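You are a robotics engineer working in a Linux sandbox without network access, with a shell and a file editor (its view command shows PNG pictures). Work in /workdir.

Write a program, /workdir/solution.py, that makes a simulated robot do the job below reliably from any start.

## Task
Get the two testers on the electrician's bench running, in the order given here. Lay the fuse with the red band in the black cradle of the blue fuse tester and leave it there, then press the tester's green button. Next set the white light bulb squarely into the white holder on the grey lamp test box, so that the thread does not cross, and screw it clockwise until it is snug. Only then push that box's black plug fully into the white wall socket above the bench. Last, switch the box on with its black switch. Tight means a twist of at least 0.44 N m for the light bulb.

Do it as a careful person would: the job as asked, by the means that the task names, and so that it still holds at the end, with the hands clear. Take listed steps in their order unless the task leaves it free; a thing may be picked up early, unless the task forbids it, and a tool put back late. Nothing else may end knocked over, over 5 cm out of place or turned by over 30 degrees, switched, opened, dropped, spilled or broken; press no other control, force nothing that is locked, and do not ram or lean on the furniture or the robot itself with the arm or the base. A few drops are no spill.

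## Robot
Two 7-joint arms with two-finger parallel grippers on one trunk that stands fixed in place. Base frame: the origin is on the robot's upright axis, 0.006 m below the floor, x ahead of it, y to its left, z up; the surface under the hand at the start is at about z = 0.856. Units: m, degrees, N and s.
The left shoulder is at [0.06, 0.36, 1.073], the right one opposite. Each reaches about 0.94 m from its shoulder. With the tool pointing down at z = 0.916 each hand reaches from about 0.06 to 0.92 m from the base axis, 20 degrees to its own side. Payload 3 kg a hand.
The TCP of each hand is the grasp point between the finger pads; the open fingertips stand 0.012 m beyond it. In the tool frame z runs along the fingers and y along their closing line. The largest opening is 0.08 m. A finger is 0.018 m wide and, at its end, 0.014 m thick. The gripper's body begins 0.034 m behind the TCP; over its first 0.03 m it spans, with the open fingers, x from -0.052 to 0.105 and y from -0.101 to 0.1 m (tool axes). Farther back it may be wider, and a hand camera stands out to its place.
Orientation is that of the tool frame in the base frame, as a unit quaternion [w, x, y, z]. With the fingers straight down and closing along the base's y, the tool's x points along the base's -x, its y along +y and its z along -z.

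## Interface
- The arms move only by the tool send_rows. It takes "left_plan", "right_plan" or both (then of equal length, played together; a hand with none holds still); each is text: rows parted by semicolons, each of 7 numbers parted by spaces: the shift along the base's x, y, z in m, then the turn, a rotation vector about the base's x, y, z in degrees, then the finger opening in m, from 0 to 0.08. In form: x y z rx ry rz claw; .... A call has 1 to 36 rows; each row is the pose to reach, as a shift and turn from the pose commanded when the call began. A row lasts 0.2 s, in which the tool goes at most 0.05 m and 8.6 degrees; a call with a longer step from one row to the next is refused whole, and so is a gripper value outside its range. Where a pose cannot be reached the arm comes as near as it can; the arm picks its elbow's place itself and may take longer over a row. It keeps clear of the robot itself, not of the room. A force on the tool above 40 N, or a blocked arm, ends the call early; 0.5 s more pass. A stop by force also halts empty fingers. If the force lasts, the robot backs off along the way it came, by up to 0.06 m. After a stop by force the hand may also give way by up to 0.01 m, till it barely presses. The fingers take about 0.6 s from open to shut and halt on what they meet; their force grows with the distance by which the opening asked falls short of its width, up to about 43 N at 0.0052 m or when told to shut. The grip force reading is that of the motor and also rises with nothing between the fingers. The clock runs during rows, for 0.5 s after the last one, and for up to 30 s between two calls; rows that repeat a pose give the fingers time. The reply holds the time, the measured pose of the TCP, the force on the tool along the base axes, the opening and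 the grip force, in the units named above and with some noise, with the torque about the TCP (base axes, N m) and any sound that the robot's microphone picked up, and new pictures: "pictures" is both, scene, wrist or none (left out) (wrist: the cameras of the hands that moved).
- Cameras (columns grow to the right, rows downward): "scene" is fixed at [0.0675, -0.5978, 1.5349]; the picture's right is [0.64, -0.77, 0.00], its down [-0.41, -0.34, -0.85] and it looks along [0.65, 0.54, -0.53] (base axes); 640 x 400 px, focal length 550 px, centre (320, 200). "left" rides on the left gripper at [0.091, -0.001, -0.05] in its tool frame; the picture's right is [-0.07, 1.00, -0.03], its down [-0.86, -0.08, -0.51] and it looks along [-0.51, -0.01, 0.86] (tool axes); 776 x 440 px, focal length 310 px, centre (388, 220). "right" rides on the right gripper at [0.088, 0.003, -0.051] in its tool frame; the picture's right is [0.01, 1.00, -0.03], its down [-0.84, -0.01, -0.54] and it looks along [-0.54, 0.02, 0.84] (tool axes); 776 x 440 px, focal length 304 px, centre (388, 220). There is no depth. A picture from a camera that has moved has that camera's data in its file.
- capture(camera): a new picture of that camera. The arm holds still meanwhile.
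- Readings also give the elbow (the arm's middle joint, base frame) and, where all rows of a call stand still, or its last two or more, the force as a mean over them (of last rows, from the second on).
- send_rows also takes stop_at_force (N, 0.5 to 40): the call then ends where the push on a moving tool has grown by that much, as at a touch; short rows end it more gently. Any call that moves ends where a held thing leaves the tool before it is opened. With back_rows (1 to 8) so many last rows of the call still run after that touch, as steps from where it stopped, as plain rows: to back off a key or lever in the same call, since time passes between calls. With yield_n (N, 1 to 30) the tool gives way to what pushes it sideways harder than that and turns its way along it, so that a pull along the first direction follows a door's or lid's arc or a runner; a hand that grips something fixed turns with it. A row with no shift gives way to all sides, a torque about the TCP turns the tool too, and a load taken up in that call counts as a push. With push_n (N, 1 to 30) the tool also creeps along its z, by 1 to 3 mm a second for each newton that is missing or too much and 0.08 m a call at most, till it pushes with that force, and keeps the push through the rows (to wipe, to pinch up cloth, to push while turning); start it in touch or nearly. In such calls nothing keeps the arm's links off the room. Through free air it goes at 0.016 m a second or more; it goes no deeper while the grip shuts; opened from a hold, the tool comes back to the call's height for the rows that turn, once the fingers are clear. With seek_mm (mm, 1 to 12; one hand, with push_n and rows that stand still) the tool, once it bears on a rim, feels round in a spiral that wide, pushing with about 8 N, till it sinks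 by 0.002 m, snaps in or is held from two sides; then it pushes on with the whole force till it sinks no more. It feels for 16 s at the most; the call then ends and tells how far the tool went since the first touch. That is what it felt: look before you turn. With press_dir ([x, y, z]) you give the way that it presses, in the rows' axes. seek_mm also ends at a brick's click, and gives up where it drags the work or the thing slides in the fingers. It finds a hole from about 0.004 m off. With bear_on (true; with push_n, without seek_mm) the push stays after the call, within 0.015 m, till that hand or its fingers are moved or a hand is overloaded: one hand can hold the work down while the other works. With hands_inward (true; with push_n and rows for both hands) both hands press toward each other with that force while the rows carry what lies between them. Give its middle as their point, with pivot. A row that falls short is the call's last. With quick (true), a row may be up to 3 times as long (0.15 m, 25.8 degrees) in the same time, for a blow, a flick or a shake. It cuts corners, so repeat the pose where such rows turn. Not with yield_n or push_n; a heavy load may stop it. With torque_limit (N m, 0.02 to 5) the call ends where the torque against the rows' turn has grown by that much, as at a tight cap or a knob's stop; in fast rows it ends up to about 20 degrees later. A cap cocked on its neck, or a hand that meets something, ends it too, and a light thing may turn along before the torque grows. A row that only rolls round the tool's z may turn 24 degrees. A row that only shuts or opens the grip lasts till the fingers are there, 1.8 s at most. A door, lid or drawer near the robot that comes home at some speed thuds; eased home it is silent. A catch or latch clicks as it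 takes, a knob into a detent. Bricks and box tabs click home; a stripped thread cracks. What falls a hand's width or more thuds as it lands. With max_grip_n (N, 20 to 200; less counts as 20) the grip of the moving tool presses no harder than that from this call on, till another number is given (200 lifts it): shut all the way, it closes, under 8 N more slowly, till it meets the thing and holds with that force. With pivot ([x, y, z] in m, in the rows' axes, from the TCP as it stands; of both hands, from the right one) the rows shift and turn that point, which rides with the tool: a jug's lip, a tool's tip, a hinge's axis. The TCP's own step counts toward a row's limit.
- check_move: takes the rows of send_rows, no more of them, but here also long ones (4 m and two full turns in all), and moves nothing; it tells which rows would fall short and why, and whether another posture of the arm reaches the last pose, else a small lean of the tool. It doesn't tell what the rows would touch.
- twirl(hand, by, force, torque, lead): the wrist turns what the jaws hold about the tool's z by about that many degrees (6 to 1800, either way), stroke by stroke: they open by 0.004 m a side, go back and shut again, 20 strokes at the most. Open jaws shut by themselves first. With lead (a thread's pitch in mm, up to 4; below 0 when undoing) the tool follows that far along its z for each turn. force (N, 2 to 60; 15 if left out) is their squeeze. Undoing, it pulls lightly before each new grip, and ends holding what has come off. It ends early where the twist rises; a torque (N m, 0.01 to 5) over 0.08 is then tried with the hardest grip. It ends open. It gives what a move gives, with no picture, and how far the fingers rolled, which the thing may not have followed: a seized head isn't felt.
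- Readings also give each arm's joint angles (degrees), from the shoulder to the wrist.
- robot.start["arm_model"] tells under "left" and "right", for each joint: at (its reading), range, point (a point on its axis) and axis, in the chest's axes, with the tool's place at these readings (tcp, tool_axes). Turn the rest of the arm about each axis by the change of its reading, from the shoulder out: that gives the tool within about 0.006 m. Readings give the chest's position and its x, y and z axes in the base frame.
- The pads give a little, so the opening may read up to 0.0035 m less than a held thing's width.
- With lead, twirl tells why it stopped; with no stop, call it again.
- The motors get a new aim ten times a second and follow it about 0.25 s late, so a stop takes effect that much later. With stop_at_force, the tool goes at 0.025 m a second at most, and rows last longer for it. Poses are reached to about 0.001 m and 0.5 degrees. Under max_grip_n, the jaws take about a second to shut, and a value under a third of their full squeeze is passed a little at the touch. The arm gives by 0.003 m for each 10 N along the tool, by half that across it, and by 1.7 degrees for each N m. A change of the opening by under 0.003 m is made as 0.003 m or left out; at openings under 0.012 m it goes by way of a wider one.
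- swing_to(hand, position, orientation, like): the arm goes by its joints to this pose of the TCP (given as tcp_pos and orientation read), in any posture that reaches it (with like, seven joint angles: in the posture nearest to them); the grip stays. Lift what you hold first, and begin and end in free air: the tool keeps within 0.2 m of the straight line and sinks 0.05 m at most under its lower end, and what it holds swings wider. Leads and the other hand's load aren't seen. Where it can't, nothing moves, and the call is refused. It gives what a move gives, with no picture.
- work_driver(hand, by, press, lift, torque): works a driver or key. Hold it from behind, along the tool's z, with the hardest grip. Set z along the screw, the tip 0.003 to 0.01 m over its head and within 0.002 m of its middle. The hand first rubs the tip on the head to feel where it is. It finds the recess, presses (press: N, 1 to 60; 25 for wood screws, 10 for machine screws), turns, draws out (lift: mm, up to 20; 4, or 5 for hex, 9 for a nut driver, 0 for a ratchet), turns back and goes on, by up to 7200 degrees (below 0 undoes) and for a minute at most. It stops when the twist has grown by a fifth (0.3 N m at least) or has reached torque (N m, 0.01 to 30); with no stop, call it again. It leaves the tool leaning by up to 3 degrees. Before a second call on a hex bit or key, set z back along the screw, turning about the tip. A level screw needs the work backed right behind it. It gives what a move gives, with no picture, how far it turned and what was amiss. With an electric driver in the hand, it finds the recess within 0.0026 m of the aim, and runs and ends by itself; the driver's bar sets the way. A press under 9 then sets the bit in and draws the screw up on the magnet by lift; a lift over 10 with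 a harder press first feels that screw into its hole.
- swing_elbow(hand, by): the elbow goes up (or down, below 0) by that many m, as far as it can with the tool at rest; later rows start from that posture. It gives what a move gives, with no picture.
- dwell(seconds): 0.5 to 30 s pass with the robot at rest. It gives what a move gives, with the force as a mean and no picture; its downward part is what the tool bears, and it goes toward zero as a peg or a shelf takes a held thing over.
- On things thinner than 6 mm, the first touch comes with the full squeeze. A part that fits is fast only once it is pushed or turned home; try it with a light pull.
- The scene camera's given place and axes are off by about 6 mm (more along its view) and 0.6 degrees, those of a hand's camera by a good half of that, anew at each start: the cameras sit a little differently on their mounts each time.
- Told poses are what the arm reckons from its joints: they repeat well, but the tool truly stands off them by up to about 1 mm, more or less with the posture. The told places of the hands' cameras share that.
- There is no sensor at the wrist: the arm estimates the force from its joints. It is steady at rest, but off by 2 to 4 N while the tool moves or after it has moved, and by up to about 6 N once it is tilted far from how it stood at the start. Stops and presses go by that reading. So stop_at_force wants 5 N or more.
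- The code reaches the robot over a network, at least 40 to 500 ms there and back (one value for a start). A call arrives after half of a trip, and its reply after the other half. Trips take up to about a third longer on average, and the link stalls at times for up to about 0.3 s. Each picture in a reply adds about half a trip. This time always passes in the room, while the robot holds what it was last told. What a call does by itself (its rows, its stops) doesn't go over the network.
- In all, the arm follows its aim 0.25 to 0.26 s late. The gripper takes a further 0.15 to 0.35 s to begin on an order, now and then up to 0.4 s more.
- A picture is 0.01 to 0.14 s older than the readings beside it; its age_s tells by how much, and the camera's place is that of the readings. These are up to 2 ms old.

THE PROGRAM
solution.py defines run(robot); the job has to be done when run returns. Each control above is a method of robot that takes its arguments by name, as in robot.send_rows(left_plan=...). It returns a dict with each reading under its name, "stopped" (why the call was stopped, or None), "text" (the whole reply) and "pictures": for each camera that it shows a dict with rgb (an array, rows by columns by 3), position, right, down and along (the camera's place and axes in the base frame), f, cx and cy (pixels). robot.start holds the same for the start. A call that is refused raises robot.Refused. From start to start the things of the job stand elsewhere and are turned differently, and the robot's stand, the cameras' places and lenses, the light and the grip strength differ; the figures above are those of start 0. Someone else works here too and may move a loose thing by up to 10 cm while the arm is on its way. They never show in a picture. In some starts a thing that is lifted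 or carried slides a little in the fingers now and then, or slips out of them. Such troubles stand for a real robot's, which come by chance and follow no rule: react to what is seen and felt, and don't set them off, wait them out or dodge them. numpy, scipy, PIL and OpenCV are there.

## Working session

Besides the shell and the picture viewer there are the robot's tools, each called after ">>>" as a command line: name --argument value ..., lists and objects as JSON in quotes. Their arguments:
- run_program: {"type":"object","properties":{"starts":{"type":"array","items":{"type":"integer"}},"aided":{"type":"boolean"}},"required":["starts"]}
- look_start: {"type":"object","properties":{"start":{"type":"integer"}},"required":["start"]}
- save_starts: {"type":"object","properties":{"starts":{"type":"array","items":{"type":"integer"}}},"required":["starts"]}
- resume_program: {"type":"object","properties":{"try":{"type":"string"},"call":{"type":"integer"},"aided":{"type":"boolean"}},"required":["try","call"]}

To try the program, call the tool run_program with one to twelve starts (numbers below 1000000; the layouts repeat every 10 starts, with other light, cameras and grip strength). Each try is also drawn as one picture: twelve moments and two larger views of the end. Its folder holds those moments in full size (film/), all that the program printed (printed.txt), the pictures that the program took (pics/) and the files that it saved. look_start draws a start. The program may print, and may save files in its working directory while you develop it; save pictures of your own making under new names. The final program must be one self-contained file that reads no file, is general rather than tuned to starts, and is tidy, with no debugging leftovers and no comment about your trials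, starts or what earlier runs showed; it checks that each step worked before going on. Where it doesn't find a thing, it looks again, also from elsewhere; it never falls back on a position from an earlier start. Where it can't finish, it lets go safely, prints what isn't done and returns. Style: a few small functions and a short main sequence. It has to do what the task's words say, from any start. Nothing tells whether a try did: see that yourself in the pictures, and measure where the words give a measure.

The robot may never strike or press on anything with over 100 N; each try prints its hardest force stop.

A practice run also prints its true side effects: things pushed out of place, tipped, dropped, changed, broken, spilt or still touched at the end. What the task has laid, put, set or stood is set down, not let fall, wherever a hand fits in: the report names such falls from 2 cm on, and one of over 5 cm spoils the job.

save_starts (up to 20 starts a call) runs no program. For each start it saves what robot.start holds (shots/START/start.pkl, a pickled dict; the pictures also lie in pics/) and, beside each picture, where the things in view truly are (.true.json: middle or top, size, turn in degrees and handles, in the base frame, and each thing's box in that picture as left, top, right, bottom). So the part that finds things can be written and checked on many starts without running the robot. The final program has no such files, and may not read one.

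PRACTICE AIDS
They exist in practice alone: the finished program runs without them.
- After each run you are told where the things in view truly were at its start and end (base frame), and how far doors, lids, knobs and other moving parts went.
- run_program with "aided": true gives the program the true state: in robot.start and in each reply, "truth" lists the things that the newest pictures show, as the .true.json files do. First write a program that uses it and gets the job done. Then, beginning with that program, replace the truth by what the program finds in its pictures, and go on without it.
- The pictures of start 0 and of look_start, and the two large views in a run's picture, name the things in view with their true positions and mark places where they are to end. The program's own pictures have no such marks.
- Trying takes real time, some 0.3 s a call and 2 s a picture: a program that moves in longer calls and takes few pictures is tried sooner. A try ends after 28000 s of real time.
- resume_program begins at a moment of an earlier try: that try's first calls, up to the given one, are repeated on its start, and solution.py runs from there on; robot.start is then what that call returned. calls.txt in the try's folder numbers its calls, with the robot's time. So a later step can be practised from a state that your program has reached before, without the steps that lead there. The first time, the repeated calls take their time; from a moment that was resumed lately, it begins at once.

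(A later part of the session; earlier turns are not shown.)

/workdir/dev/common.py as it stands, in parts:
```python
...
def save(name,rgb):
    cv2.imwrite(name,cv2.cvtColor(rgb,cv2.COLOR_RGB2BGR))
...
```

View /tmp/m.png

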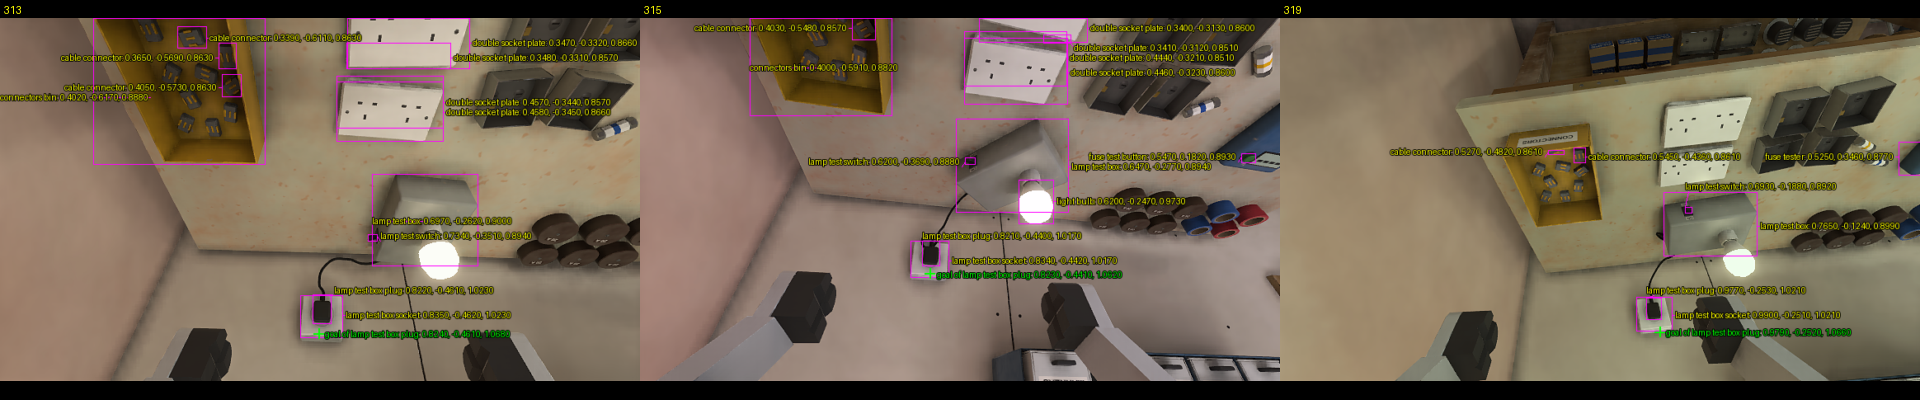

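>>> run_program --starts '[48210,7731,90412,265083,5534,811965,30276,642717,19358,404449]'

```text
start 48210: the program ran to its end; ended at 448 s after 231 calls; force stops 0; side effects: none; picture: runs/084_start48210/film.png
truly, at the start (base frame, m): red fuse middle [0.608, 0.108, 0.852], turned 1.0 degrees; fuse cradle top [0.451, 0.264, 0.884], turned -84.0 degrees; fuse test button middle [0.54, 0.228, 0.888], slid to -0.0 (shut 0.0, open 0.004); lamp test box middle [0.749, -0.134, 0.89], turned 7.0 degrees; lamp test box plug middle [0.778, -0.368, 0.864], turned 152.0 degrees; lamp test box socket middle [0.96, -0.333, 1.013], turned -83.0 degrees; lamp test switch middle [0.808, -0.21, 0.872], turned to -0.0 degrees (shut 0.0, open 50.0); couplers drawer middle [0.835, 0.155, 1.235], slid to 0.0 (shut 0.0, open 0.128); pins drawer middle [0.823, 0.053, 1.365], slid to 0.025 (shut 0.0, open 0.128); ties packet middle [0.805, 0.051, 1.428], turned -87.0 degrees; bushes drawer middle [0.848, 0.056, 1.235], slid to 0.0 (shut 0.0, open 0.128); ties drawer middle [0.822, 0.053, 1.43], slid to 0.0254 (shut 0.0, open 0.128); glands drawer middle [0.835, -0.046, 1.43], slid to 0.0254 (shut 0.0, open 0.128); studs drawer middle [0.86, -0.043, 1.365], slid to 0.0 (shut 0.0, open 0.128); light bulb middle [0.644, 0.028, 0.896], turned 8.0 degrees; earths drawer middle [0.847, -0.146, 1.365], slid to 0.0255 (shut 0.0, open 0.128)
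truly, at the end (base frame, m): red fuse middle [0.457, 0.265, 0.893], turned -82.0 degrees; fuse cradle top [0.451, 0.264, 0.884], turned -84.0 degrees; fuse test button middle [0.54, 0.228, 0.888], slid to -0.0 (shut 0.0, open 0.004); lamp test box middle [0.748, -0.135, 0.89], turned 7.0 degrees; lamp test box plug middle [0.947, -0.335, 1.013], turned -83.0 degrees; lamp test box socket middle [0.96, -0.333, 1.013], turned -83.0 degrees; lamp test switch middle [0.807, -0.211, 0.884], turned to 50.0 degrees (shut 0.0, open 50.0); voltage pen middle [0.443, 0.478, 0.852], turned -73.0 degrees; double socket plate middle [0.457, -0.293, 0.856], turned -82.0 degrees; double socket plate middle [0.458, -0.292, 0.847], turned -85.0 degrees; fuse tester middle [0.491, 0.268, 0.869], turned -84.0 degrees; cable connector middle [0.517, -0.522, 0.853], turned 7.0 degrees
truly, parts that move: fuse test button slides from 0 (shut) to 4 (open) mm: -0 at the start, -0 to 3.6 on the way, -0 at the end; lamp test switch turns from 0 (shut) to 50 (open) degrees: -0 at the start, -0 to 50 on the way, 50 at the end; couplers drawer slides from 0 (shut) to 128 (open) mm: 0 at the start, 0 to 0 on the way, 0 at the end; pins drawer slides from 0 (shut) to 128 (open) mm: 25 at the start, 25 to 25 on the way, 25 at the end; bushes drawer slides from 0 (shut) to 128 (open) mm: 0 at the start, 0 to 0 on the way, 0 at the end; ties drawer slides from 0 (shut) to 128 (open) mm: 25.4 at the start, 25.4 to 25.4 on the way, 25.4 at the end; glands drawer slides from 0 (shut) to 128 (open) mm: 25.4 at the start, 25.4 to 25.4 on the way, 25.4 at the end; studs drawer slides from 0 (shut) to 128 (open) mm: 0 at the start, 0 to 0 on the way, 0 at the end

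start 7731: the program ran to its end; ended at 559 s after 273 calls; force stops 1, the hardest at 42 N; side effects: none; picture: runs/084_start7731/film.png
truly, at the start (base frame, m): red fuse middle [0.589, 0.087, 0.861], turned 59.0 degrees; fuse cradle top [0.456, 0.269, 0.893], turned -94.0 degrees; fuse test button middle [0.538, 0.218, 0.897], slid to -0.0 (shut 0.0, open 0.004); lamp test box middle [0.752, -0.11, 0.899], turned -107.0 degrees; lamp test box plug middle [0.82, -0.34, 0.873], turned -61.0 degrees; lamp test box socket middle [0.857, -0.409, 1.022], turned -92.0 degrees; lamp test switch middle [0.659, -0.135, 0.881], turned to -0.0 degrees (shut 0.0, open 50.0); chocs drawer middle [0.787, 0.194, 1.374], slid to 0.025 (shut 0.0, open 0.128); labels packet middle [0.773, 0.294, 1.242], turned -96.0 degrees; tails drawer middle [0.812, 0.193, 1.309], slid to 0.0 (shut 0.0, open 0.128); caps drawer middle [0.809, 0.093, 1.309], slid to -0.0 (shut 0.0, open 0.128); buttons drawer middle [0.812, 0.193, 1.244], slid to 0.0 (shut 0.0, open 0.128); links packet middle [0.798, 0.293, 1.307], turned -96.0 degrees; labels drawer middle [0.79, 0.294, 1.244], slid to 0.0254 (shut 0.0, open 0.128); grommets packet middle [0.773, 0.294, 1.437], turned -96.0 degrees; blanks drawer middle [0.809, 0.093, 1.374], slid to 0.0 (shut 0.0, open 0.128)
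truly, at the end (base frame, m): red fuse middle [0.461, 0.272, 0.902], turned 85.0 degrees; fuse cradle top [0.456, 0.269, 0.893], turned -94.0 degrees; fuse test button middle [0.538, 0.218, 0.897], slid to -0.0 (shut 0.0, open 0.004); lamp test box middle [0.751, -0.11, 0.899], turned -106.0 degrees; lamp test box plug middle [0.843, -0.409, 1.022], turned -92.0 degrees; lamp test box socket middle [0.857, -0.409, 1.022], turned -92.0 degrees; lamp test switch middle [0.659, -0.136, 0.893], turned to 50.0 degrees (shut 0.0, open 50.0); cable connector middle [0.39, -0.527, 0.862], turned -2.0 degrees; double socket plate middle [0.366, -0.292, 0.865], turned -91.0 degrees; cable connector middle [0.43, -0.531, 0.862], turned -61.0 degrees; double socket plate middle [0.367, -0.291, 0.856], turned -94.0 degrees; cable connector middle [0.365, -0.571, 0.862], turned 97.0 degrees; voltage pen middle [0.47, 0.472, 0.861], turned -82.0 degrees; connectors bin middle [0.428, -0.575, 0.887], turned -92.0 degrees; cable connector middle [0.413, -0.567, 0.862], turned 65.0 degrees; double socket plate middle [0.466, -0.295, 0.865], turned -90.0 degrees
truly, parts that move: fuse test button slides from 0 (shut) to 4 (open) mm: -0 at the start, -0 to 2.7 on the way, -0 at the end; lamp test switch turns from 0 (shut) to 50 (open) degrees: -0 at the start, -0 to 50 on the way, 50 at the end; chocs drawer slides from 0 (shut) to 128 (open) mm: 25 at the start, 25 to 25 on the way, 25 at the end; tails drawer slides from 0 (shut) to 128 (open) mm: 0 at the start, 0 to 0 on the way, 0 at the end; caps drawer slides from 0 (shut) to 128 (open) mm: -0 at the start, -0 to -0 on the way, -0 at the end; buttons drawer slides from 0 (shut) to 128 (open) mm: 0 at the start, 0 to 0 on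 the way, 0 at the end; labels drawer slides from 0 (shut) to 128 (open) mm: 25.4 at the start, 25.4 to 25.4 on the way, 25.4 at the end; blanks drawer slides from 0 (shut) to 128 (open) mm: 0 at the start, 0 to 0 on the way, 0 at the end

start 90412: the program ran to its end; ended at 517 s after 269 calls; force stops 1, the hardest at 43 N; side effects: none; picture: runs/084_start90412/film.png
truly, at the start (base frame, m): red fuse middle [0.366, 0.012, 0.862], turned -167.0 degrees; fuse cradle top [0.525, 0.158, 0.895], turned -90.0 degrees; fuse test button middle [0.61, 0.112, 0.899], slid to -0.0 (shut 0.0, open 0.004); lamp test box middle [0.674, -0.438, 0.901], turned -178.0 degrees; lamp test box plug middle [0.743, -0.711, 0.875], turned -141.0 degrees; lamp test box socket middle [0.872, -0.539, 1.023], turned -96.0 degrees; lamp test switch middle [0.621, -0.357, 0.883], turned to -0.0 degrees (shut 0.0, open 50.0); markers drawer middle [0.803, -0.331, 1.245], slid to 0.0254 (shut 0.0, open 0.128); saddles drawer middle [0.828, -0.334, 1.31], slid to -0.0 (shut 0.0, open 0.128); earths drawer middle [0.828, -0.334, 1.375], slid to 0.0 (shut 0.0, open 0.128); clips drawer middle [0.828, -0.334, 1.44], slid to 0.0 (shut 0.0, open 0.128); cable connector middle [0.791, 0.05, 1.366], turned -112.0 degrees; crimps drawer middle [0.838, -0.234, 1.31], slid to 0.0 (shut 0.0, open 0.128); glands drawer middle [0.813, -0.232, 1.44], slid to 0.0254 (shut 0.0, open 0.128); lock rings drawer middle [0.838, -0.234, 1.245], slid to 0.0 (shut 0.0, open 0.128); glands packet middle [0.816, -0.232, 1.438], turned -96.0 degrees
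truly, at the end (base frame, m): red fuse middle [0.525, 0.153, 0.904], turned 93.0 degrees; fuse cradle top [0.525, 0.158, 0.895], turned -90.0 degrees; fuse test button middle [0.61, 0.112, 0.899], slid to -0.0 (shut 0.0, open 0.004); lamp test box middle [0.701, -0.439, 0.901], turned -165.0 degrees; lamp test box plug middle [0.859, -0.538, 1.023], turned -96.0 degrees; lamp test box socket middle [0.872, -0.539, 1.023], turned -96.0 degrees; lamp test switch middle [0.632, -0.372, 0.894], turned to 49.9 degrees (shut 0.0, open 50.0); double socket plate middle [0.39, -0.389, 0.867], turned -95.0 degrees; double socket plate middle [0.391, -0.388, 0.858], turned -98.0 degrees; double socket plate middle [0.493, -0.395, 0.867], turned -91.0 degrees; double socket plate middle [0.491, -0.394, 0.858], turned -95.0 degrees; single back box middle [0.393, -0.224, 0.871], turned -89.0 degrees; cable connector middle [0.398, -0.626, 0.863], turned -6.0 degrees; voltage pen middle [0.547, 0.366, 0.862], turned -86.0 degrees
truly, parts that move: fuse test button slides from 0 (shut) to 4 (open) mm: -0 at the start, -0 to 3.5 on the way, -0 at the end; lamp test switch turns from 0 (shut) to 50 (open) degrees: -0 at the start, -0 to 49.9 on the way, 49.9 at the end; markers drawer slides from 0 (shut) to 128 (open) mm: 25.4 at the start, 25.4 to 25.4 on the way, 25.4 at the end; saddles drawer slides from 0 (shut) to 128 (open) mm: -0 at the start, -0 to -0 on the way, -0 at the end; earths drawer slides from 0 (shut) to 128 (open) mm: 0 at the start, 0 to 0 on the way, 0 at the end; clips drawer slides from 0 (shut) to 128 (open) mm: 0 at the start, 0 to 0 on the way, 0 at the end; crimps drawer slides from 0 (shut) to 128 (open) mm: 0 at the start, 0 to 0 on the way, 0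 at the end; glands drawer slides from 0 (shut) to 128 (open) mm: 25.4 at the start, 25.4 to 25.4 on the way, 25.4 at the end

start 265083: the program ran to its end; ended at 483 s after 256 calls; force stops 0; side effects: none; picture: runs/084_start265083/film.png
truly, at the start (base frame, m): red fuse middle [0.606, 0.096, 0.852], turned -105.0 degrees; fuse cradle top [0.445, 0.2, 0.884], turned -95.0 degrees; fuse test button middle [0.526, 0.148, 0.888], slid to -0.0 (shut 0.0, open 0.004); lamp test box middle [0.717, -0.268, 0.89], turned -4.0 degrees; lamp test box plug middle [0.797, -0.393, 0.864], turned 113.0 degrees; lamp test box socket middle [0.835, -0.462, 1.013], turned -93.0 degrees; lamp test switch middle [0.761, -0.353, 0.872], turned to -0.0 degrees (shut 0.0, open 50.0); buttons drawer middle [0.78, 0.142, 1.235], slid to 0.0251 (shut 0.0, open 0.128); couplers drawer middle [0.8, 0.041, 1.235], slid to 0.0 (shut 0.0, open 0.128); markers drawer middle [0.757, -0.257, 1.235], slid to 0.0254 (shut 0.0, open 0.128); bushes drawer middle [0.794, -0.059, 1.235], slid to 0.0 (shut 0.0, open 0.128); saddles drawer middle [0.782, -0.258, 1.3], slid to -0.0 (shut 0.0, open 0.128); markers packet middle [0.779, -0.258, 1.233], turned -89.0 degrees; labels drawer middle [0.811, 0.241, 1.235], slid to -0.0 (shut 0.0, open 0.128); lock rings drawer middle [0.788, -0.159, 1.235], slid to 0.0 (shut 0.0, open 0.128); light bulb middle [0.577, -0.065, 0.896], turned -3.0 degrees
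truly, at the end (base frame, m): red fuse middle [0.446, 0.198, 0.893], turned -93.0 degrees; fuse cradle top [0.445, 0.2, 0.884], turned -95.0 degrees; fuse test button middle [0.526, 0.148, 0.889], slid to -0.0 (shut 0.0, open 0.004); lamp test box middle [0.699, -0.261, 0.89], turned -9.0 degrees; lamp test box plug middle [0.821, -0.461, 1.013], turned -93.0 degrees; lamp test box socket middle [0.835, -0.462, 1.013], turned -93.0 degrees; lamp test switch middle [0.736, -0.35, 0.884], turned to 50.0 degrees (shut 0.0, open 50.0); double socket plate middle [0.347, -0.332, 0.856], turned -92.0 degrees; double socket plate middle [0.348, -0.331, 0.847], turned -95.0 degrees; double socket plate middle [0.458, -0.345, 0.856], turned -97.0 degrees; voltage pen middle [0.471, 0.429, 0.852], turned -83.0 degrees; double socket plate middle [0.457, -0.344, 0.847], turned -100.0 degrees; cable connector middle [0.405, -0.573, 0.853], turned -62.0 degrees; connectors bin middle [0.402, -0.617, 0.878], turned -93.0 degrees; cable connector middle [0.387, -0.608, 0.853], turned 64.0 degrees; cable connector middle [0.448, -0.59, 0.853], turned 164.0 degrees
truly, parts that move: fuse test button slides from 0 (shut) to 4 (open) mm: -0 at the start, -0 to 3.4 on the way, -0 at the end; lamp test switch turns from 0 (shut) to 50 (open) degrees: -0 at the start, -0 to 50 on the way, 50 at the end; buttons drawer slides from 0 (shut) to 128 (open) mm: 25.1 at the start, 25.1 to 25.1 on the way, 25.1 at the end; couplers drawer slides from 0 (shut) to 128 (open) mm: 0 at the start, 0 to 0 on the way, 0 at the end; markers drawer slides from 0 (shut) to 128 (open) mm: 25.4 at the start, 25.4 to 25.4 on the way, 25.4 at the end; bushes drawer slides from 0 (shut) to 128 (open) mm: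 0 at the start, 0 to 0 on the way, 0 at the end; saddles drawer slides from 0 (shut) to 128 (open) mm: -0 at the start, -0 to -0 on the way, -0 at the end; labels drawer slides from 0 (shut) to 128 (open) mm: -0 at the start, -0 to -0 on the way, -0 at the end

start 5534: the program ran to its end; ended at 559 s after 300 calls; force stops 0; side effects: none; picture: runs/084_start5534/film.png
truly, at the start (base frame, m): red fuse middle [0.409, 0.076, 0.867], turned -133.0 degrees; fuse cradle top [0.48, 0.271, 0.899], turned -85.0 degrees; fuse test button middle [0.568, 0.233, 0.903], slid to -0.0 (shut 0.0, open 0.004); lamp test box middle [0.839, -0.032, 0.905], turned -136.0 degrees; lamp test box plug middle [0.922, -0.267, 0.878], turned 19.0 degrees; lamp test box socket middle [0.964, -0.326, 1.028], turned -85.0 degrees; lamp test switch middle [0.746, -0.007, 0.887], turned to -0.0 degrees (shut 0.0, open 50.0); chocs drawer middle [0.822, 0.264, 1.38], slid to 0.0252 (shut 0.0, open 0.128); buttons drawer middle [0.822, 0.264, 1.25], slid to 0.0254 (shut 0.0, open 0.128); buttons packet middle [0.824, 0.264, 1.248], turned -85.0 degrees; sleeving drawer middle [0.822, 0.264, 1.445], slid to 0.0251 (shut 0.0, open 0.128); spares drawer middle [0.84, 0.064, 1.315], slid to 0.0251 (shut 0.0, open 0.128); sleeving packet middle [0.825, 0.264, 1.443], turned -85.0 degrees; caps drawer middle [0.856, 0.166, 1.315], slid to -0.0 (shut 0.0, open 0.128); blanks drawer middle [0.856, 0.166, 1.38], slid to 0.0 (shut 0.0, open 0.128); tails drawer middle [0.847, 0.266, 1.315], slid to 0.0 (shut 0.0, open 0.128)
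truly, at the end (base frame, m): red fuse middle [0.478, 0.274, 0.908], turned -88.0 degrees; fuse cradle top [0.48, 0.271, 0.899], turned -85.0 degrees; fuse test button middle [0.568, 0.233, 0.904], slid to -0.0 (shut 0.0, open 0.004); lamp test box middle [0.839, -0.032, 0.905], turned -137.0 degrees; lamp test box plug middle [0.951, -0.327, 1.028], turned -85.0 degrees; lamp test box socket middle [0.964, -0.326, 1.028], turned -85.0 degrees; lamp test switch middle [0.747, -0.007, 0.899], turned to 50.0 degrees (shut 0.0, open 50.0); voltage pen middle [0.474, 0.502, 0.867], turned -75.0 degrees; double socket plate middle [0.462, -0.269, 0.871], turned -84.0 degrees; cable connector middle [0.515, -0.5, 0.868], turned 5.0 degrees; cable connector middle [0.495, -0.546, 0.868], turned 104.0 degrees; double socket plate middle [0.463, -0.268, 0.862], turned -87.0 degrees; fuse tester middle [0.52, 0.274, 0.884], turned -85.0 degrees; cable connector middle [0.555, -0.499, 0.868], turned -54.0 degrees; cable connector middle [0.49, -0.598, 0.868], turned -170.0 degrees; cable connector middle [0.542, -0.536, 0.868], turned 72.0 degrees
truly, parts that move: fuse test button slides from 0 (shut) to 4 (open) mm: -0 at the start, -0 to 3.6 on the way, -0 at the end; lamp test switch turns from 0 (shut) to 50 (open) degrees: -0 at the start, -0 to 50 on the way, 50 at the end; chocs drawer slides from 0 (shut) to 128 (open) mm: 25.2 at the start, 25.2 to 25.2 on the way, 25.2 at the end; buttons drawer slides from 0 (shut) to 128 (open) mm: 25.4 at the start, 25.4 to 25.4 on the way, 25.4 at the end; sleeving drawer slides from 0 (shut) to 128 (open) mm: 25.1 at the start, 25.1 to 25.1 on the way, 25.1 at the end; spares drawer slides from 0 (shut) to 128 (open) mm: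 25.1 at the start, 25.1 to 25.1 on the way, 25.1 at the end; caps drawer slides from 0 (shut) to 128 (open) mm: -0 at the start, -0 to -0 on the way, -0 at the end; blanks drawer slides from 0 (shut) to 128 (open) mm: 0 at the start, 0 to 0 on the way, 0 at the end

start 811965: the program ran to its end; ended at 471 s after 255 calls; force stops 1, the hardest at 40 N; side effects: none; picture: runs/084_start811965/film.png
truly, at the start (base frame, m): red fuse middle [0.368, 0.266, 0.859], turned 153.0 degrees; fuse cradle top [0.467, 0.235, 0.892], turned -95.0 degrees; fuse test button middle [0.547, 0.182, 0.896], slid to -0.0 (shut 0.0, open 0.004); lamp test box middle [0.648, -0.277, 0.898], turned -48.0 degrees; lamp test box plug middle [0.598, -0.546, 0.872], turned 48.0 degrees; lamp test box socket middle [0.834, -0.442, 1.02], turned -94.0 degrees; lamp test switch middle [0.621, -0.369, 0.88], turned to -0.0 degrees (shut 0.0, open 50.0); pins packet middle [0.755, -0.035, 1.37], turned -98.0 degrees; blanks drawer middle [0.78, 0.064, 1.373], slid to 0.025 (shut 0.0, open 0.128); pins drawer middle [0.773, -0.036, 1.373], slid to 0.0254 (shut 0.0, open 0.128); caps drawer middle [0.805, 0.062, 1.308], slid to -0.0 (shut 0.0, open 0.128); tails drawer middle [0.787, 0.163, 1.308], slid to 0.025 (shut 0.0, open 0.128); couplers drawer middle [0.805, 0.062, 1.243], slid to -0.0 (shut 0.0, open 0.128); clips drawer middle [0.759, -0.236, 1.438], slid to 0.0252 (shut 0.0, open 0.128); bushes drawer middle [0.798, -0.038, 1.243], slid to 0.0 (shut 0.0, open 0.128); markers drawer middle [0.784, -0.237, 1.243], slid to -0.0 (shut 0.0, open 0.128)
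truly, at the end (base frame, m): red fuse middle [0.467, 0.235, 0.901], turned 84.0 degrees; fuse cradle top [0.467, 0.234, 0.892], turned -95.0 degrees; fuse test button middle [0.548, 0.182, 0.896], slid to -0.0 (shut 0.0, open 0.004); lamp test box middle [0.647, -0.277, 0.898], turned -48.0 degrees; lamp test box plug middle [0.82, -0.441, 1.021], turned -94.0 degrees; lamp test box socket middle [0.834, -0.442, 1.02], turned -94.0 degrees; lamp test switch middle [0.619, -0.369, 0.891], turned to 50.0 degrees (shut 0.0, open 50.0); double socket plate middle [0.348, -0.306, 0.864], turned -93.0 degrees; cable connector middle [0.363, -0.543, 0.86], turned -4.0 degrees; double socket plate middle [0.349, -0.305, 0.855], turned -96.0 degrees; double socket plate middle [0.446, -0.323, 0.864], turned -93.0 degrees; cable connector middle [0.403, -0.548, 0.86], turned -63.0 degrees; connectors bin middle [0.4, -0.591, 0.885], turned -94.0 degrees; double socket plate middle [0.444, -0.321, 0.855], turned -96.0 degrees; voltage pen middle [0.481, 0.453, 0.859], turned -84.0 degrees; light bulb middle [0.62, -0.247, 0.976], turned 46.0 degrees
truly, parts that move: fuse test button slides from 0 (shut) to 4 (open) mm: -0 at the start, -0 to 2.6 on the way, -0 at the end; lamp test switch turns from 0 (shut) to 50 (open) degrees: -0 at the start, -0 to 50 on the way, 50 at the end; blanks drawer slides from 0 (shut) to 128 (open) mm: 25 at the start, 25 to 25 on the way, 25 at the end; pins drawer slides from 0 (shut) to 128 (open) mm: 25.4 at the start, 25.4 to 25.4 on the way, 25.4 at the end; caps drawer slides from 0 (shut) to 128 (open) mm: -0 at the start, -0 to -0 on the way, -0 at the end; tails drawer slides from 0 (shut) to 128 (open) mm: 25 at the start, 25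 to 25 on the way, 25 at the end; couplers drawer slides from 0 (shut) to 128 (open) mm: -0 at the start, -0 to -0 on the way, -0 at the end; clips drawer slides from 0 (shut) to 128 (open) mm: 25.2 at the start, 25.2 to 25.2 on the way, 25.2 at the end

start 30276: the program ran to its end; ended at 570 s after 246 calls; force stops 0; side effects: none; picture: runs/084_start30276/film.png
truly, at the start (base frame, m): red fuse middle [0.531, 0.064, 0.864], turned 69.0 degrees; fuse cradle top [0.406, 0.227, 0.897], turned -95.0 degrees; fuse test button middle [0.486, 0.174, 0.901], slid to -0.0 (shut 0.0, open 0.004); lamp test box middle [0.674, -0.305, 0.903], turned 0.0 degrees; lamp test box plug middle [0.707, -0.44, 0.877], turned -90.0 degrees; lamp test box socket middle [0.8, -0.43, 1.026], turned -92.0 degrees; lamp test switch middle [0.724, -0.387, 0.885], turned to -0.0 degrees (shut 0.0, open 50.0); cable connector middle [0.68, 0.153, 1.369], turned -108.0 degrees; blanks drawer middle [0.728, 0.073, 1.378], slid to 0.025 (shut 0.0, open 0.128); caps drawer middle [0.728, 0.073, 1.313], slid to 0.025 (shut 0.0, open 0.128); pins packet middle [0.732, -0.028, 1.376], turned -96.0 degrees; chocs drawer middle [0.731, 0.172, 1.378], slid to 0.0253 (shut 0.0, open 0.128); ties packet middle [0.732, -0.028, 1.441], turned -96.0 degrees; blanks packet middle [0.75, 0.072, 1.376], turned -88.0 degrees; ferrules drawer middle [0.753, 0.072, 1.443], slid to -0.0 (shut 0.0, open 0.128); pins drawer middle [0.749, -0.028, 1.378], slid to 0.0 (shut 0.0, open 0.128)
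truly, at the end (base frame, m): red fuse middle [0.407, 0.223, 0.906], turned 85.0 degrees; fuse cradle top [0.406, 0.227, 0.897], turned -95.0 degrees; fuse test button middle [0.487, 0.174, 0.901], slid to -0.0 (shut 0.0, open 0.004); lamp test box middle [0.644, -0.285, 0.903], turned -16.0 degrees; lamp test box plug middle [0.786, -0.43, 1.026], turned -92.0 degrees; lamp test box socket middle [0.8, -0.43, 1.026], turned -92.0 degrees; lamp test switch middle [0.669, -0.378, 0.896], turned to 50.0 degrees (shut 0.0, open 50.0); double socket plate middle [0.309, -0.312, 0.869], turned -91.0 degrees; light bulb middle [0.605, -0.274, 0.981], turned 46.0 degrees; double socket plate middle [0.409, -0.316, 0.869], turned -90.0 degrees; labels packet middle [0.718, 0.273, 1.246], turned -96.0 degrees; double socket plate middle [0.31, -0.311, 0.86], turned -94.0 degrees; cable connector middle [0.373, -0.552, 0.866], turned -61.0 degrees; double socket plate middle [0.407, -0.314, 0.86], turned -94.0 degrees; connectors bin middle [0.371, -0.595, 0.891], turned -92.0 degrees; cable connector middle [0.416, -0.567, 0.866], turned 165.0 degrees
truly, parts that move: fuse test button slides from 0 (shut) to 4 (open) mm: -0 at the start, -0 to 2.6 on the way, -0 at the end; lamp test switch turns from 0 (shut) to 50 (open) degrees: -0 at the start, -0 to 50 on the way, 50 at the end; blanks drawer slides from 0 (shut) to 128 (open) mm: 25 at the start, 25 to 25 on the way, 25 at the end; caps drawer slides from 0 (shut) to 128 (open) mm: 25 at the start, 25 to 25 on the way, 25 at the end; chocs drawer slides from 0 (shut) to 128 (open) mm: 25.3 at the start, 25.3 to 25.3 on the way, 25.3 at the end; ferrules drawer slides from 0 (shut) to 128 (open) mm: -0 at the start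, -0 to -0 on the way, -0 at the end; pins drawer slides from 0 (shut) to 128 (open) mm: 0 at the start, 0 to 0 on the way, 0 at the end; earths drawer slides from 0 (shut) to 128 (open) mm: 0 at the start, 0 to 0 on the way, 0 at the end

start 642717: the program ran to its end; ended at 487 s after 246 calls; force stops 0; side effects: none; picture: runs/084_start642717/film.png
truly, at the start (base frame, m): red fuse middle [0.395, 0.271, 0.865], turned 54.0 degrees; fuse cradle top [0.497, 0.288, 0.898], turned -86.0 degrees; fuse test button middle [0.585, 0.249, 0.902], slid to -0.0 (shut 0.0, open 0.004); lamp test box middle [0.842, -0.09, 0.904], turned -117.0 degrees; lamp test box plug middle [0.917, -0.258, 0.879], turned -13.0 degrees; lamp test box socket middle [0.963, -0.323, 1.026], turned -85.0 degrees; lamp test switch middle [0.746, -0.098, 0.886], turned to -0.0 degrees (shut 0.0, open 50.0); saddles drawer middle [0.857, -0.131, 1.314], slid to 0.0254 (shut 0.0, open 0.128); markers drawer middle [0.882, -0.129, 1.249], slid to -0.0 (shut 0.0, open 0.128); crimps drawer middle [0.849, -0.032, 1.314], slid to 0.0255 (shut 0.0, open 0.128); lock rings drawer middle [0.849, -0.032, 1.249], slid to 0.0254 (shut 0.0, open 0.128); crimps packet middle [0.852, -0.031, 1.311], turned -85.0 degrees; lock rings packet middle [0.852, -0.031, 1.246], turned -85.0 degrees; ferrules drawer middle [0.833, 0.168, 1.444], slid to 0.0254 (shut 0.0, open 0.128); studs drawer middle [0.849, -0.032, 1.379], slid to 0.0254 (shut 0.0, open 0.128); chocs drawer middle [0.825, 0.268, 1.379], slid to 0.0254 (shut 0.0, open 0.128)
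truly, at the end (base frame, m): red fuse middle [0.497, 0.292, 0.907], turned 94.0 degrees; fuse cradle top [0.497, 0.288, 0.898], turned -86.0 degrees; fuse test button middle [0.585, 0.249, 0.902], slid to -0.0 (shut 0.0, open 0.004); lamp test box middle [0.838, -0.134, 0.904], turned -107.0 degrees; lamp test box plug middle [0.949, -0.324, 1.027], turned -85.0 degrees; lamp test box socket middle [0.963, -0.323, 1.026], turned -85.0 degrees; lamp test switch middle [0.745, -0.158, 0.897], turned to 50.0 degrees (shut 0.0, open 50.0); voltage pen middle [0.48, 0.509, 0.865], turned -75.0 degrees; cable connector middle [0.512, -0.494, 0.866], turned 5.0 degrees; double socket plate middle [0.461, -0.262, 0.87], turned -84.0 degrees; cable connector middle [0.492, -0.539, 0.866], turned 103.0 degrees; double socket plate middle [0.462, -0.261, 0.861], turned -88.0 degrees; fuse tester middle [0.537, 0.291, 0.882], turned -86.0 degrees; cable connector middle [0.552, -0.493, 0.866], turned -54.0 degrees; cable connector middle [0.486, -0.591, 0.866], turned -171.0 degrees; cable connector middle [0.539, -0.53, 0.866], turned 71.0 degrees
truly, parts that move: fuse test button slides from 0 (shut) to 4 (open) mm: -0 at the start, -0 to 3 on the way, -0 at the end; lamp test switch turns from 0 (shut) to 50 (open) degrees: -0 at the start, -0 to 50 on the way, 50 at the end; saddles drawer slides from 0 (shut) to 128 (open) mm: 25.4 at the start, 25.4 to 25.4 on the way, 25.4 at the end; markers drawer slides from 0 (shut) to 128 (open) mm: -0 at the start, -0 to -0 on the way, -0 at the end; crimps drawer slides from 0 (shut) to 128 (open) mm: 25.5 at the start, 25.5 to 25.5 on the way, 25.5 at the end; lock rings drawer slides from 0 (shut) to 128 (open) mm: 25.4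 at the start, 25.4 to 25.4 on the way, 25.4 at the end; ferrules drawer slides from 0 (shut) to 128 (open) mm: 25.4 at the start, 25.4 to 25.4 on the way, 25.4 at the end; studs drawer slides from 0 (shut) to 128 (open) mm: 25.4 at the start, 25.4 to 25.4 on the way, 25.4 at the end

start 19358: the program ran to its end; ended at 607 s after 286 calls; force stops 1, the hardest at 45 N; side effects: none; picture: runs/084_start19358/film.png
truly, at the start (base frame, m): red fuse middle [0.394, 0.106, 0.852], turned -7.0 degrees; fuse cradle top [0.51, 0.194, 0.884], turned -90.0 degrees; fuse test button middle [0.595, 0.148, 0.888], slid to -0.0 (shut 0.0, open 0.004); lamp test box middle [0.782, -0.413, 0.89], turned 8.0 degrees; lamp test box plug middle [0.891, -0.282, 0.864], turned 113.0 degrees; lamp test box socket middle [0.922, -0.467, 1.013], turned -92.0 degrees; lamp test switch middle [0.842, -0.488, 0.872], turned to -0.0 degrees (shut 0.0, open 50.0); double socket plate middle [0.431, -0.349, 0.856], turned -91.0 degrees; saddles drawer middle [0.864, -0.265, 1.3], slid to -0.0 (shut 0.0, open 0.128); crimps drawer middle [0.842, -0.164, 1.3], slid to 0.0254 (shut 0.0, open 0.128); markers drawer middle [0.864, -0.265, 1.235], slid to -0.0 (shut 0.0, open 0.128); earths drawer middle [0.864, -0.265, 1.365], slid to 0.0 (shut 0.0, open 0.128); crimps packet middle [0.845, -0.164, 1.298], turned -92.0 degrees
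truly, at the end (base frame, m): red fuse middle [0.512, 0.197, 0.893], turned 94.0 degrees; fuse cradle top [0.51, 0.194, 0.884], turned -90.0 degrees; fuse test button middle [0.595, 0.148, 0.889], slid to -0.0 (shut 0.0, open 0.004); lamp test box middle [0.762, -0.421, 0.89], turned 3.0 degrees; lamp test box plug middle [0.908, -0.467, 1.013], turned -92.0 degrees; lamp test box socket middle [0.922, -0.467, 1.013], turned -92.0 degrees; lamp test switch middle [0.816, -0.501, 0.884], turned to 50.0 degrees (shut 0.0, open 50.0); double socket plate middle [0.431, -0.349, 0.856], turned -91.0 degrees; double socket plate middle [0.432, -0.348, 0.847], turned -94.0 degrees; double socket plate middle [0.531, -0.353, 0.856], turned -90.0 degrees; cable connector middle [0.454, -0.585, 0.853], turned -2.0 degrees; voltage pen middle [0.537, 0.414, 0.852], turned -82.0 degrees
truly, parts that move: fuse test button slides from 0 (shut) to 4 (open) mm: -0 at the start, -0 to 3.3 on the way, -0 at the end; lamp test switch turns from 0 (shut) to 50 (open) degrees: -0 at the start, -0 to 50 on the way, 50 at the end; saddles drawer slides from 0 (shut) to 128 (open) mm: -0 at the start, -0 to -0 on the way, -0 at the end; crimps drawer slides from 0 (shut) to 128 (open) mm: 25.4 at the start, 25.4 to 25.4 on the way, 25.4 at the end; markers drawer slides from 0 (shut) to 128 (open) mm: -0 at the start, -0 to -0 on the way, -0 at the end; earths drawer slides from 0 (shut) to 128 (open) mm: 0 at the start, 0 to 0 on the way, 0 at the end; lock rings drawer slides from 0 (shut) to 128 (open) mm: 0 at the start, 0 to 0 on the way, 0 at the end; links drawer slides from 0 (shut) to 128 (open) mm: 25.2 at the start, 25.2 to 25.2 on the way, 25.2 at the end

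start 404449: the program ran to its end; ended at 600 s after 290 calls; force stops 0; side effects: none; picture: runs/084_start404449/film.png
truly, at the start (base frame, m): red fuse middle [0.589, 0.103, 0.865], turned -26.0 degrees; fuse cradle top [0.441, 0.286, 0.898], turned -83.0 degrees; fuse test button middle [0.531, 0.252, 0.902], slid to -0.0 (shut 0.0, open 0.004); lamp test box middle [0.723, -0.179, 0.904], turned -80.0 degrees; lamp test box plug middle [0.903, -0.433, 0.878], turned 161.0 degrees; lamp test box socket middle [0.946, -0.307, 1.026], turned -84.0 degrees; lamp test switch middle [0.65, -0.242, 0.885], turned to -0.0 degrees (shut 0.0, open 50.0); cable connector middle [0.786, 0.078, 1.304], turned 72.0 degrees; blanks drawer middle [0.801, 0.18, 1.378], slid to 0.0251 (shut 0.0, open 0.128); spares drawer middle [0.812, 0.081, 1.313], slid to 0.0254 (shut 0.0, open 0.128); caps drawer middle [0.826, 0.183, 1.313], slid to -0.0 (shut 0.0, open 0.128); buttons drawer middle [0.79, 0.28, 1.248], slid to 0.0252 (shut 0.0, open 0.128); couplers drawer middle [0.826, 0.183, 1.248], slid to -0.0 (shut 0.0, open 0.128); buttons packet middle [0.793, 0.28, 1.246], turned -84.0 degrees; blanks packet middle [0.824, 0.183, 1.376], turned -80.0 degrees; ties packet middle [0.795, 0.079, 1.441], turned -88.0 degrees
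truly, at the end (base frame, m): red fuse middle [0.447, 0.289, 0.906], turned 101.0 degrees; fuse cradle top [0.441, 0.286, 0.898], turned -83.0 degrees; fuse test button middle [0.531, 0.252, 0.902], slid to -0.0 (shut 0.0, open 0.004); lamp test box middle [0.721, -0.179, 0.904], turned -80.0 degrees; lamp test box plug middle [0.933, -0.308, 1.026], turned -83.0 degrees; lamp test box socket middle [0.946, -0.307, 1.026], turned -84.0 degrees; lamp test switch middle [0.649, -0.243, 0.897], turned to 50.0 degrees (shut 0.0, open 50.0); voltage pen middle [0.437, 0.51, 0.865], turned -74.0 degrees; fuse tester middle [0.481, 0.291, 0.882], turned -83.0 degrees; cable connector middle [0.501, -0.491, 0.866], turned 6.0 degrees; double socket plate middle [0.439, -0.26, 0.87], turned -84.0 degrees; cable connector middle [0.483, -0.537, 0.866], turned 105.0 degrees; double socket plate middle [0.44, -0.259, 0.861], turned -88.0 degrees; cable connector middle [0.541, -0.489, 0.866], turned -52.0 degrees; connectors bin middle [0.546, -0.532, 0.891], turned -84.0 degrees; cable connector middle [0.529, -0.526, 0.866], turned 73.0 degrees
truly, parts that move: fuse test button slides from 0 (shut) to 4 (open) mm: -0 at the start, -0 to 3.7 on the way, -0 at the end; lamp test switch turns from 0 (shut) to 50 (open) degrees: -0 at the start, -0 to 50 on the way, 50 at the end; blanks drawer slides from 0 (shut) to 128 (open) mm: 25.1 at the start, 25.1 to 25.1 on the way, 25.1 at the end; spares drawer slides from 0 (shut) to 128 (open) mm: 25.4 at the start, 25.4 to 25.4 on the way, 25.4 at the end; caps drawer slides from 0 (shut) to 128 (open) mm: -0 at the start, -0 to -0 on the way, -0 at the end; buttons drawer slides from 0 (shut) to 128 (open) mm: 25.2 at the start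, 25.2 to 25.2 on the way, 25.2 at the end; couplers drawer slides from 0 (shut) to 128 (open) mm: -0 at the start, -0 to -0 on the way, -0 at the end; clips drawer slides from 0 (shut) to 128 (open) mm: 25.4 at the start, 25.4 to 25.4 on the way, 25.4 at the end
```

```bash
cd /workdir; for d in runs/084_*; do echo -n "${d##*start}:$(wc -c < $d/printed.txt) "; done; echo
cat dev/src_083/a_* dev/src_083/b_* dev/src_083/bb_* dev/src_083/[c-e]_* | cmp - solution.py && echo "solution.py = version run in 083/084"
grep -nE "open\(|pickle|truth|log\(|imwrite|imread|print\(" solution.py | cut -c1-150
python3 - <<'E'
from PIL import Image, ImageDraw
import glob
ds=sorted(glob.glob('runs/084_*'),key=lambda d:d[-1])
W=Image.new('RGB',(4*480,3*300))
for i,d in enumerate(ds):
    im=Image.open(d+'/film.png').convert('RGB').crop((640,600,1280,1000)).resize((480,300)); ImageDraw.Draw(im).text((4,2),d.split('start')[1],fill='yellow')
    W.paste(im,((i%4)*480,(i//4)*300))
W.save('/tmp/m.png')
E
```

```text
19358:0 265083:0 30276:0 404449:0 48210:0 5534:0 642717:0 7731:0 811965:0 90412:0 
solution.py = version run in 083/084
874:        def in_the_open(frame):
891:            if (match and match.score() > (thing.lookalike if in_the_open(match.frame) else 1.1)
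1502:            print(f"Not done, as {trouble}:", ", ".join(left.__name__.replace("_", " ") for left in STEPS[number:]))
```

View /tmp/m.png

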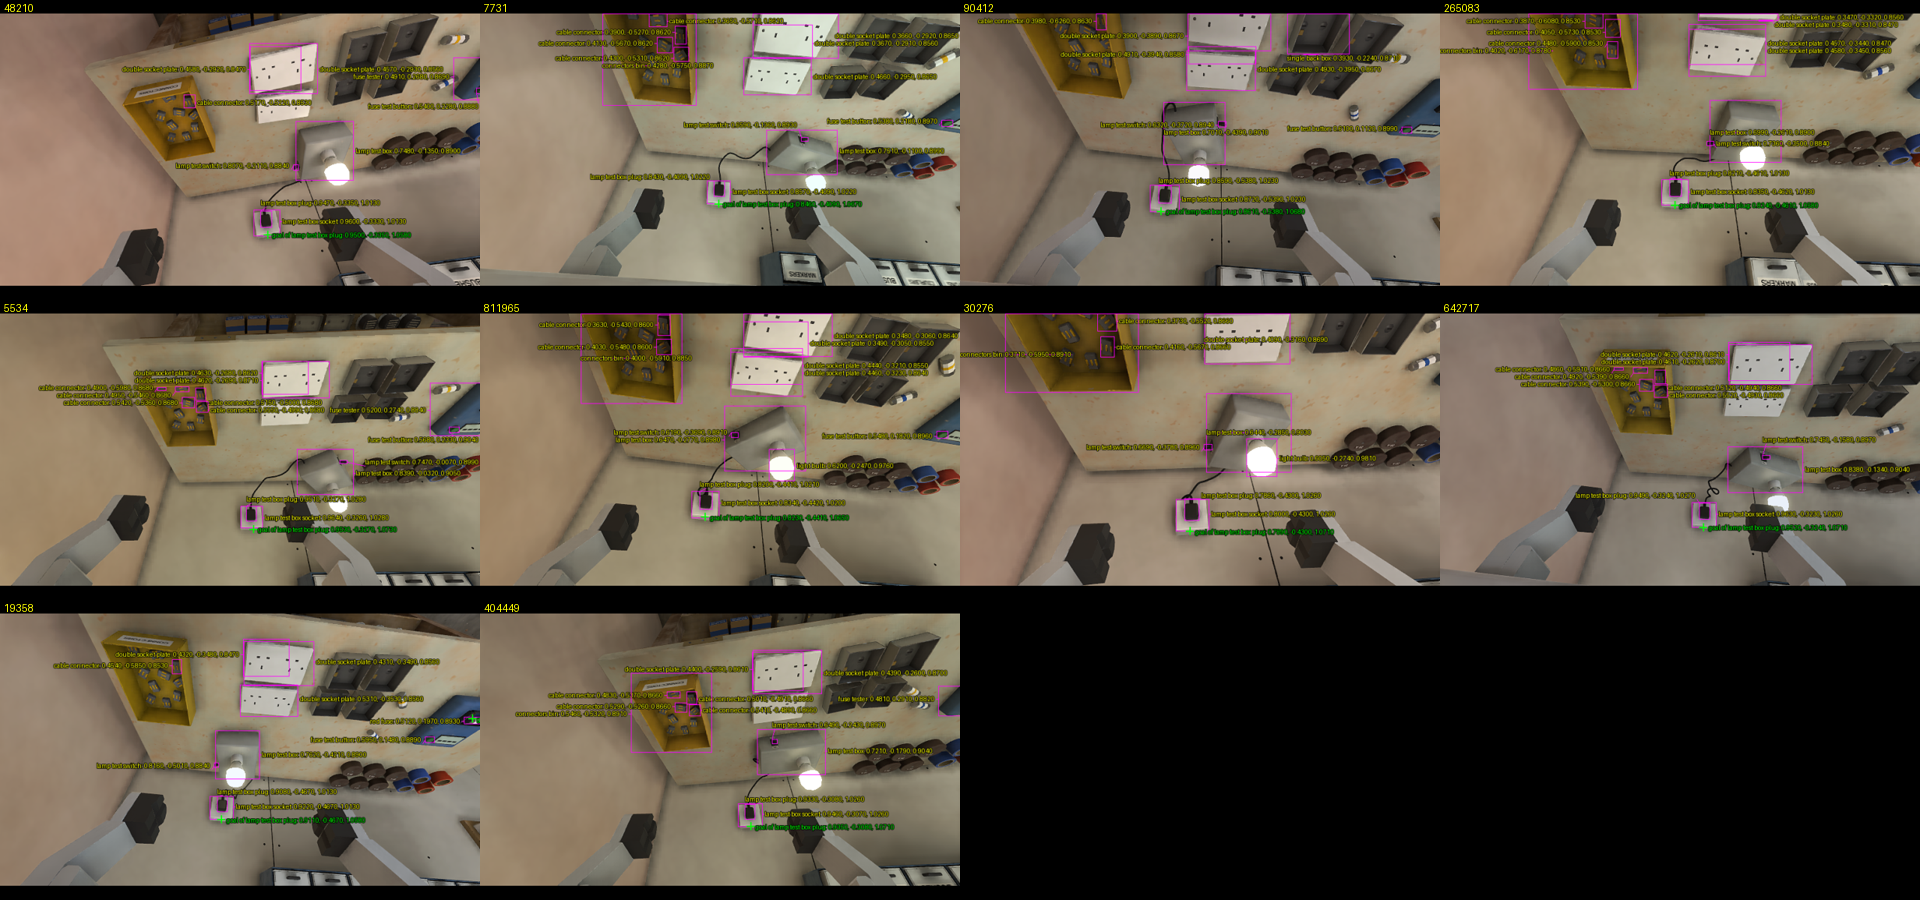

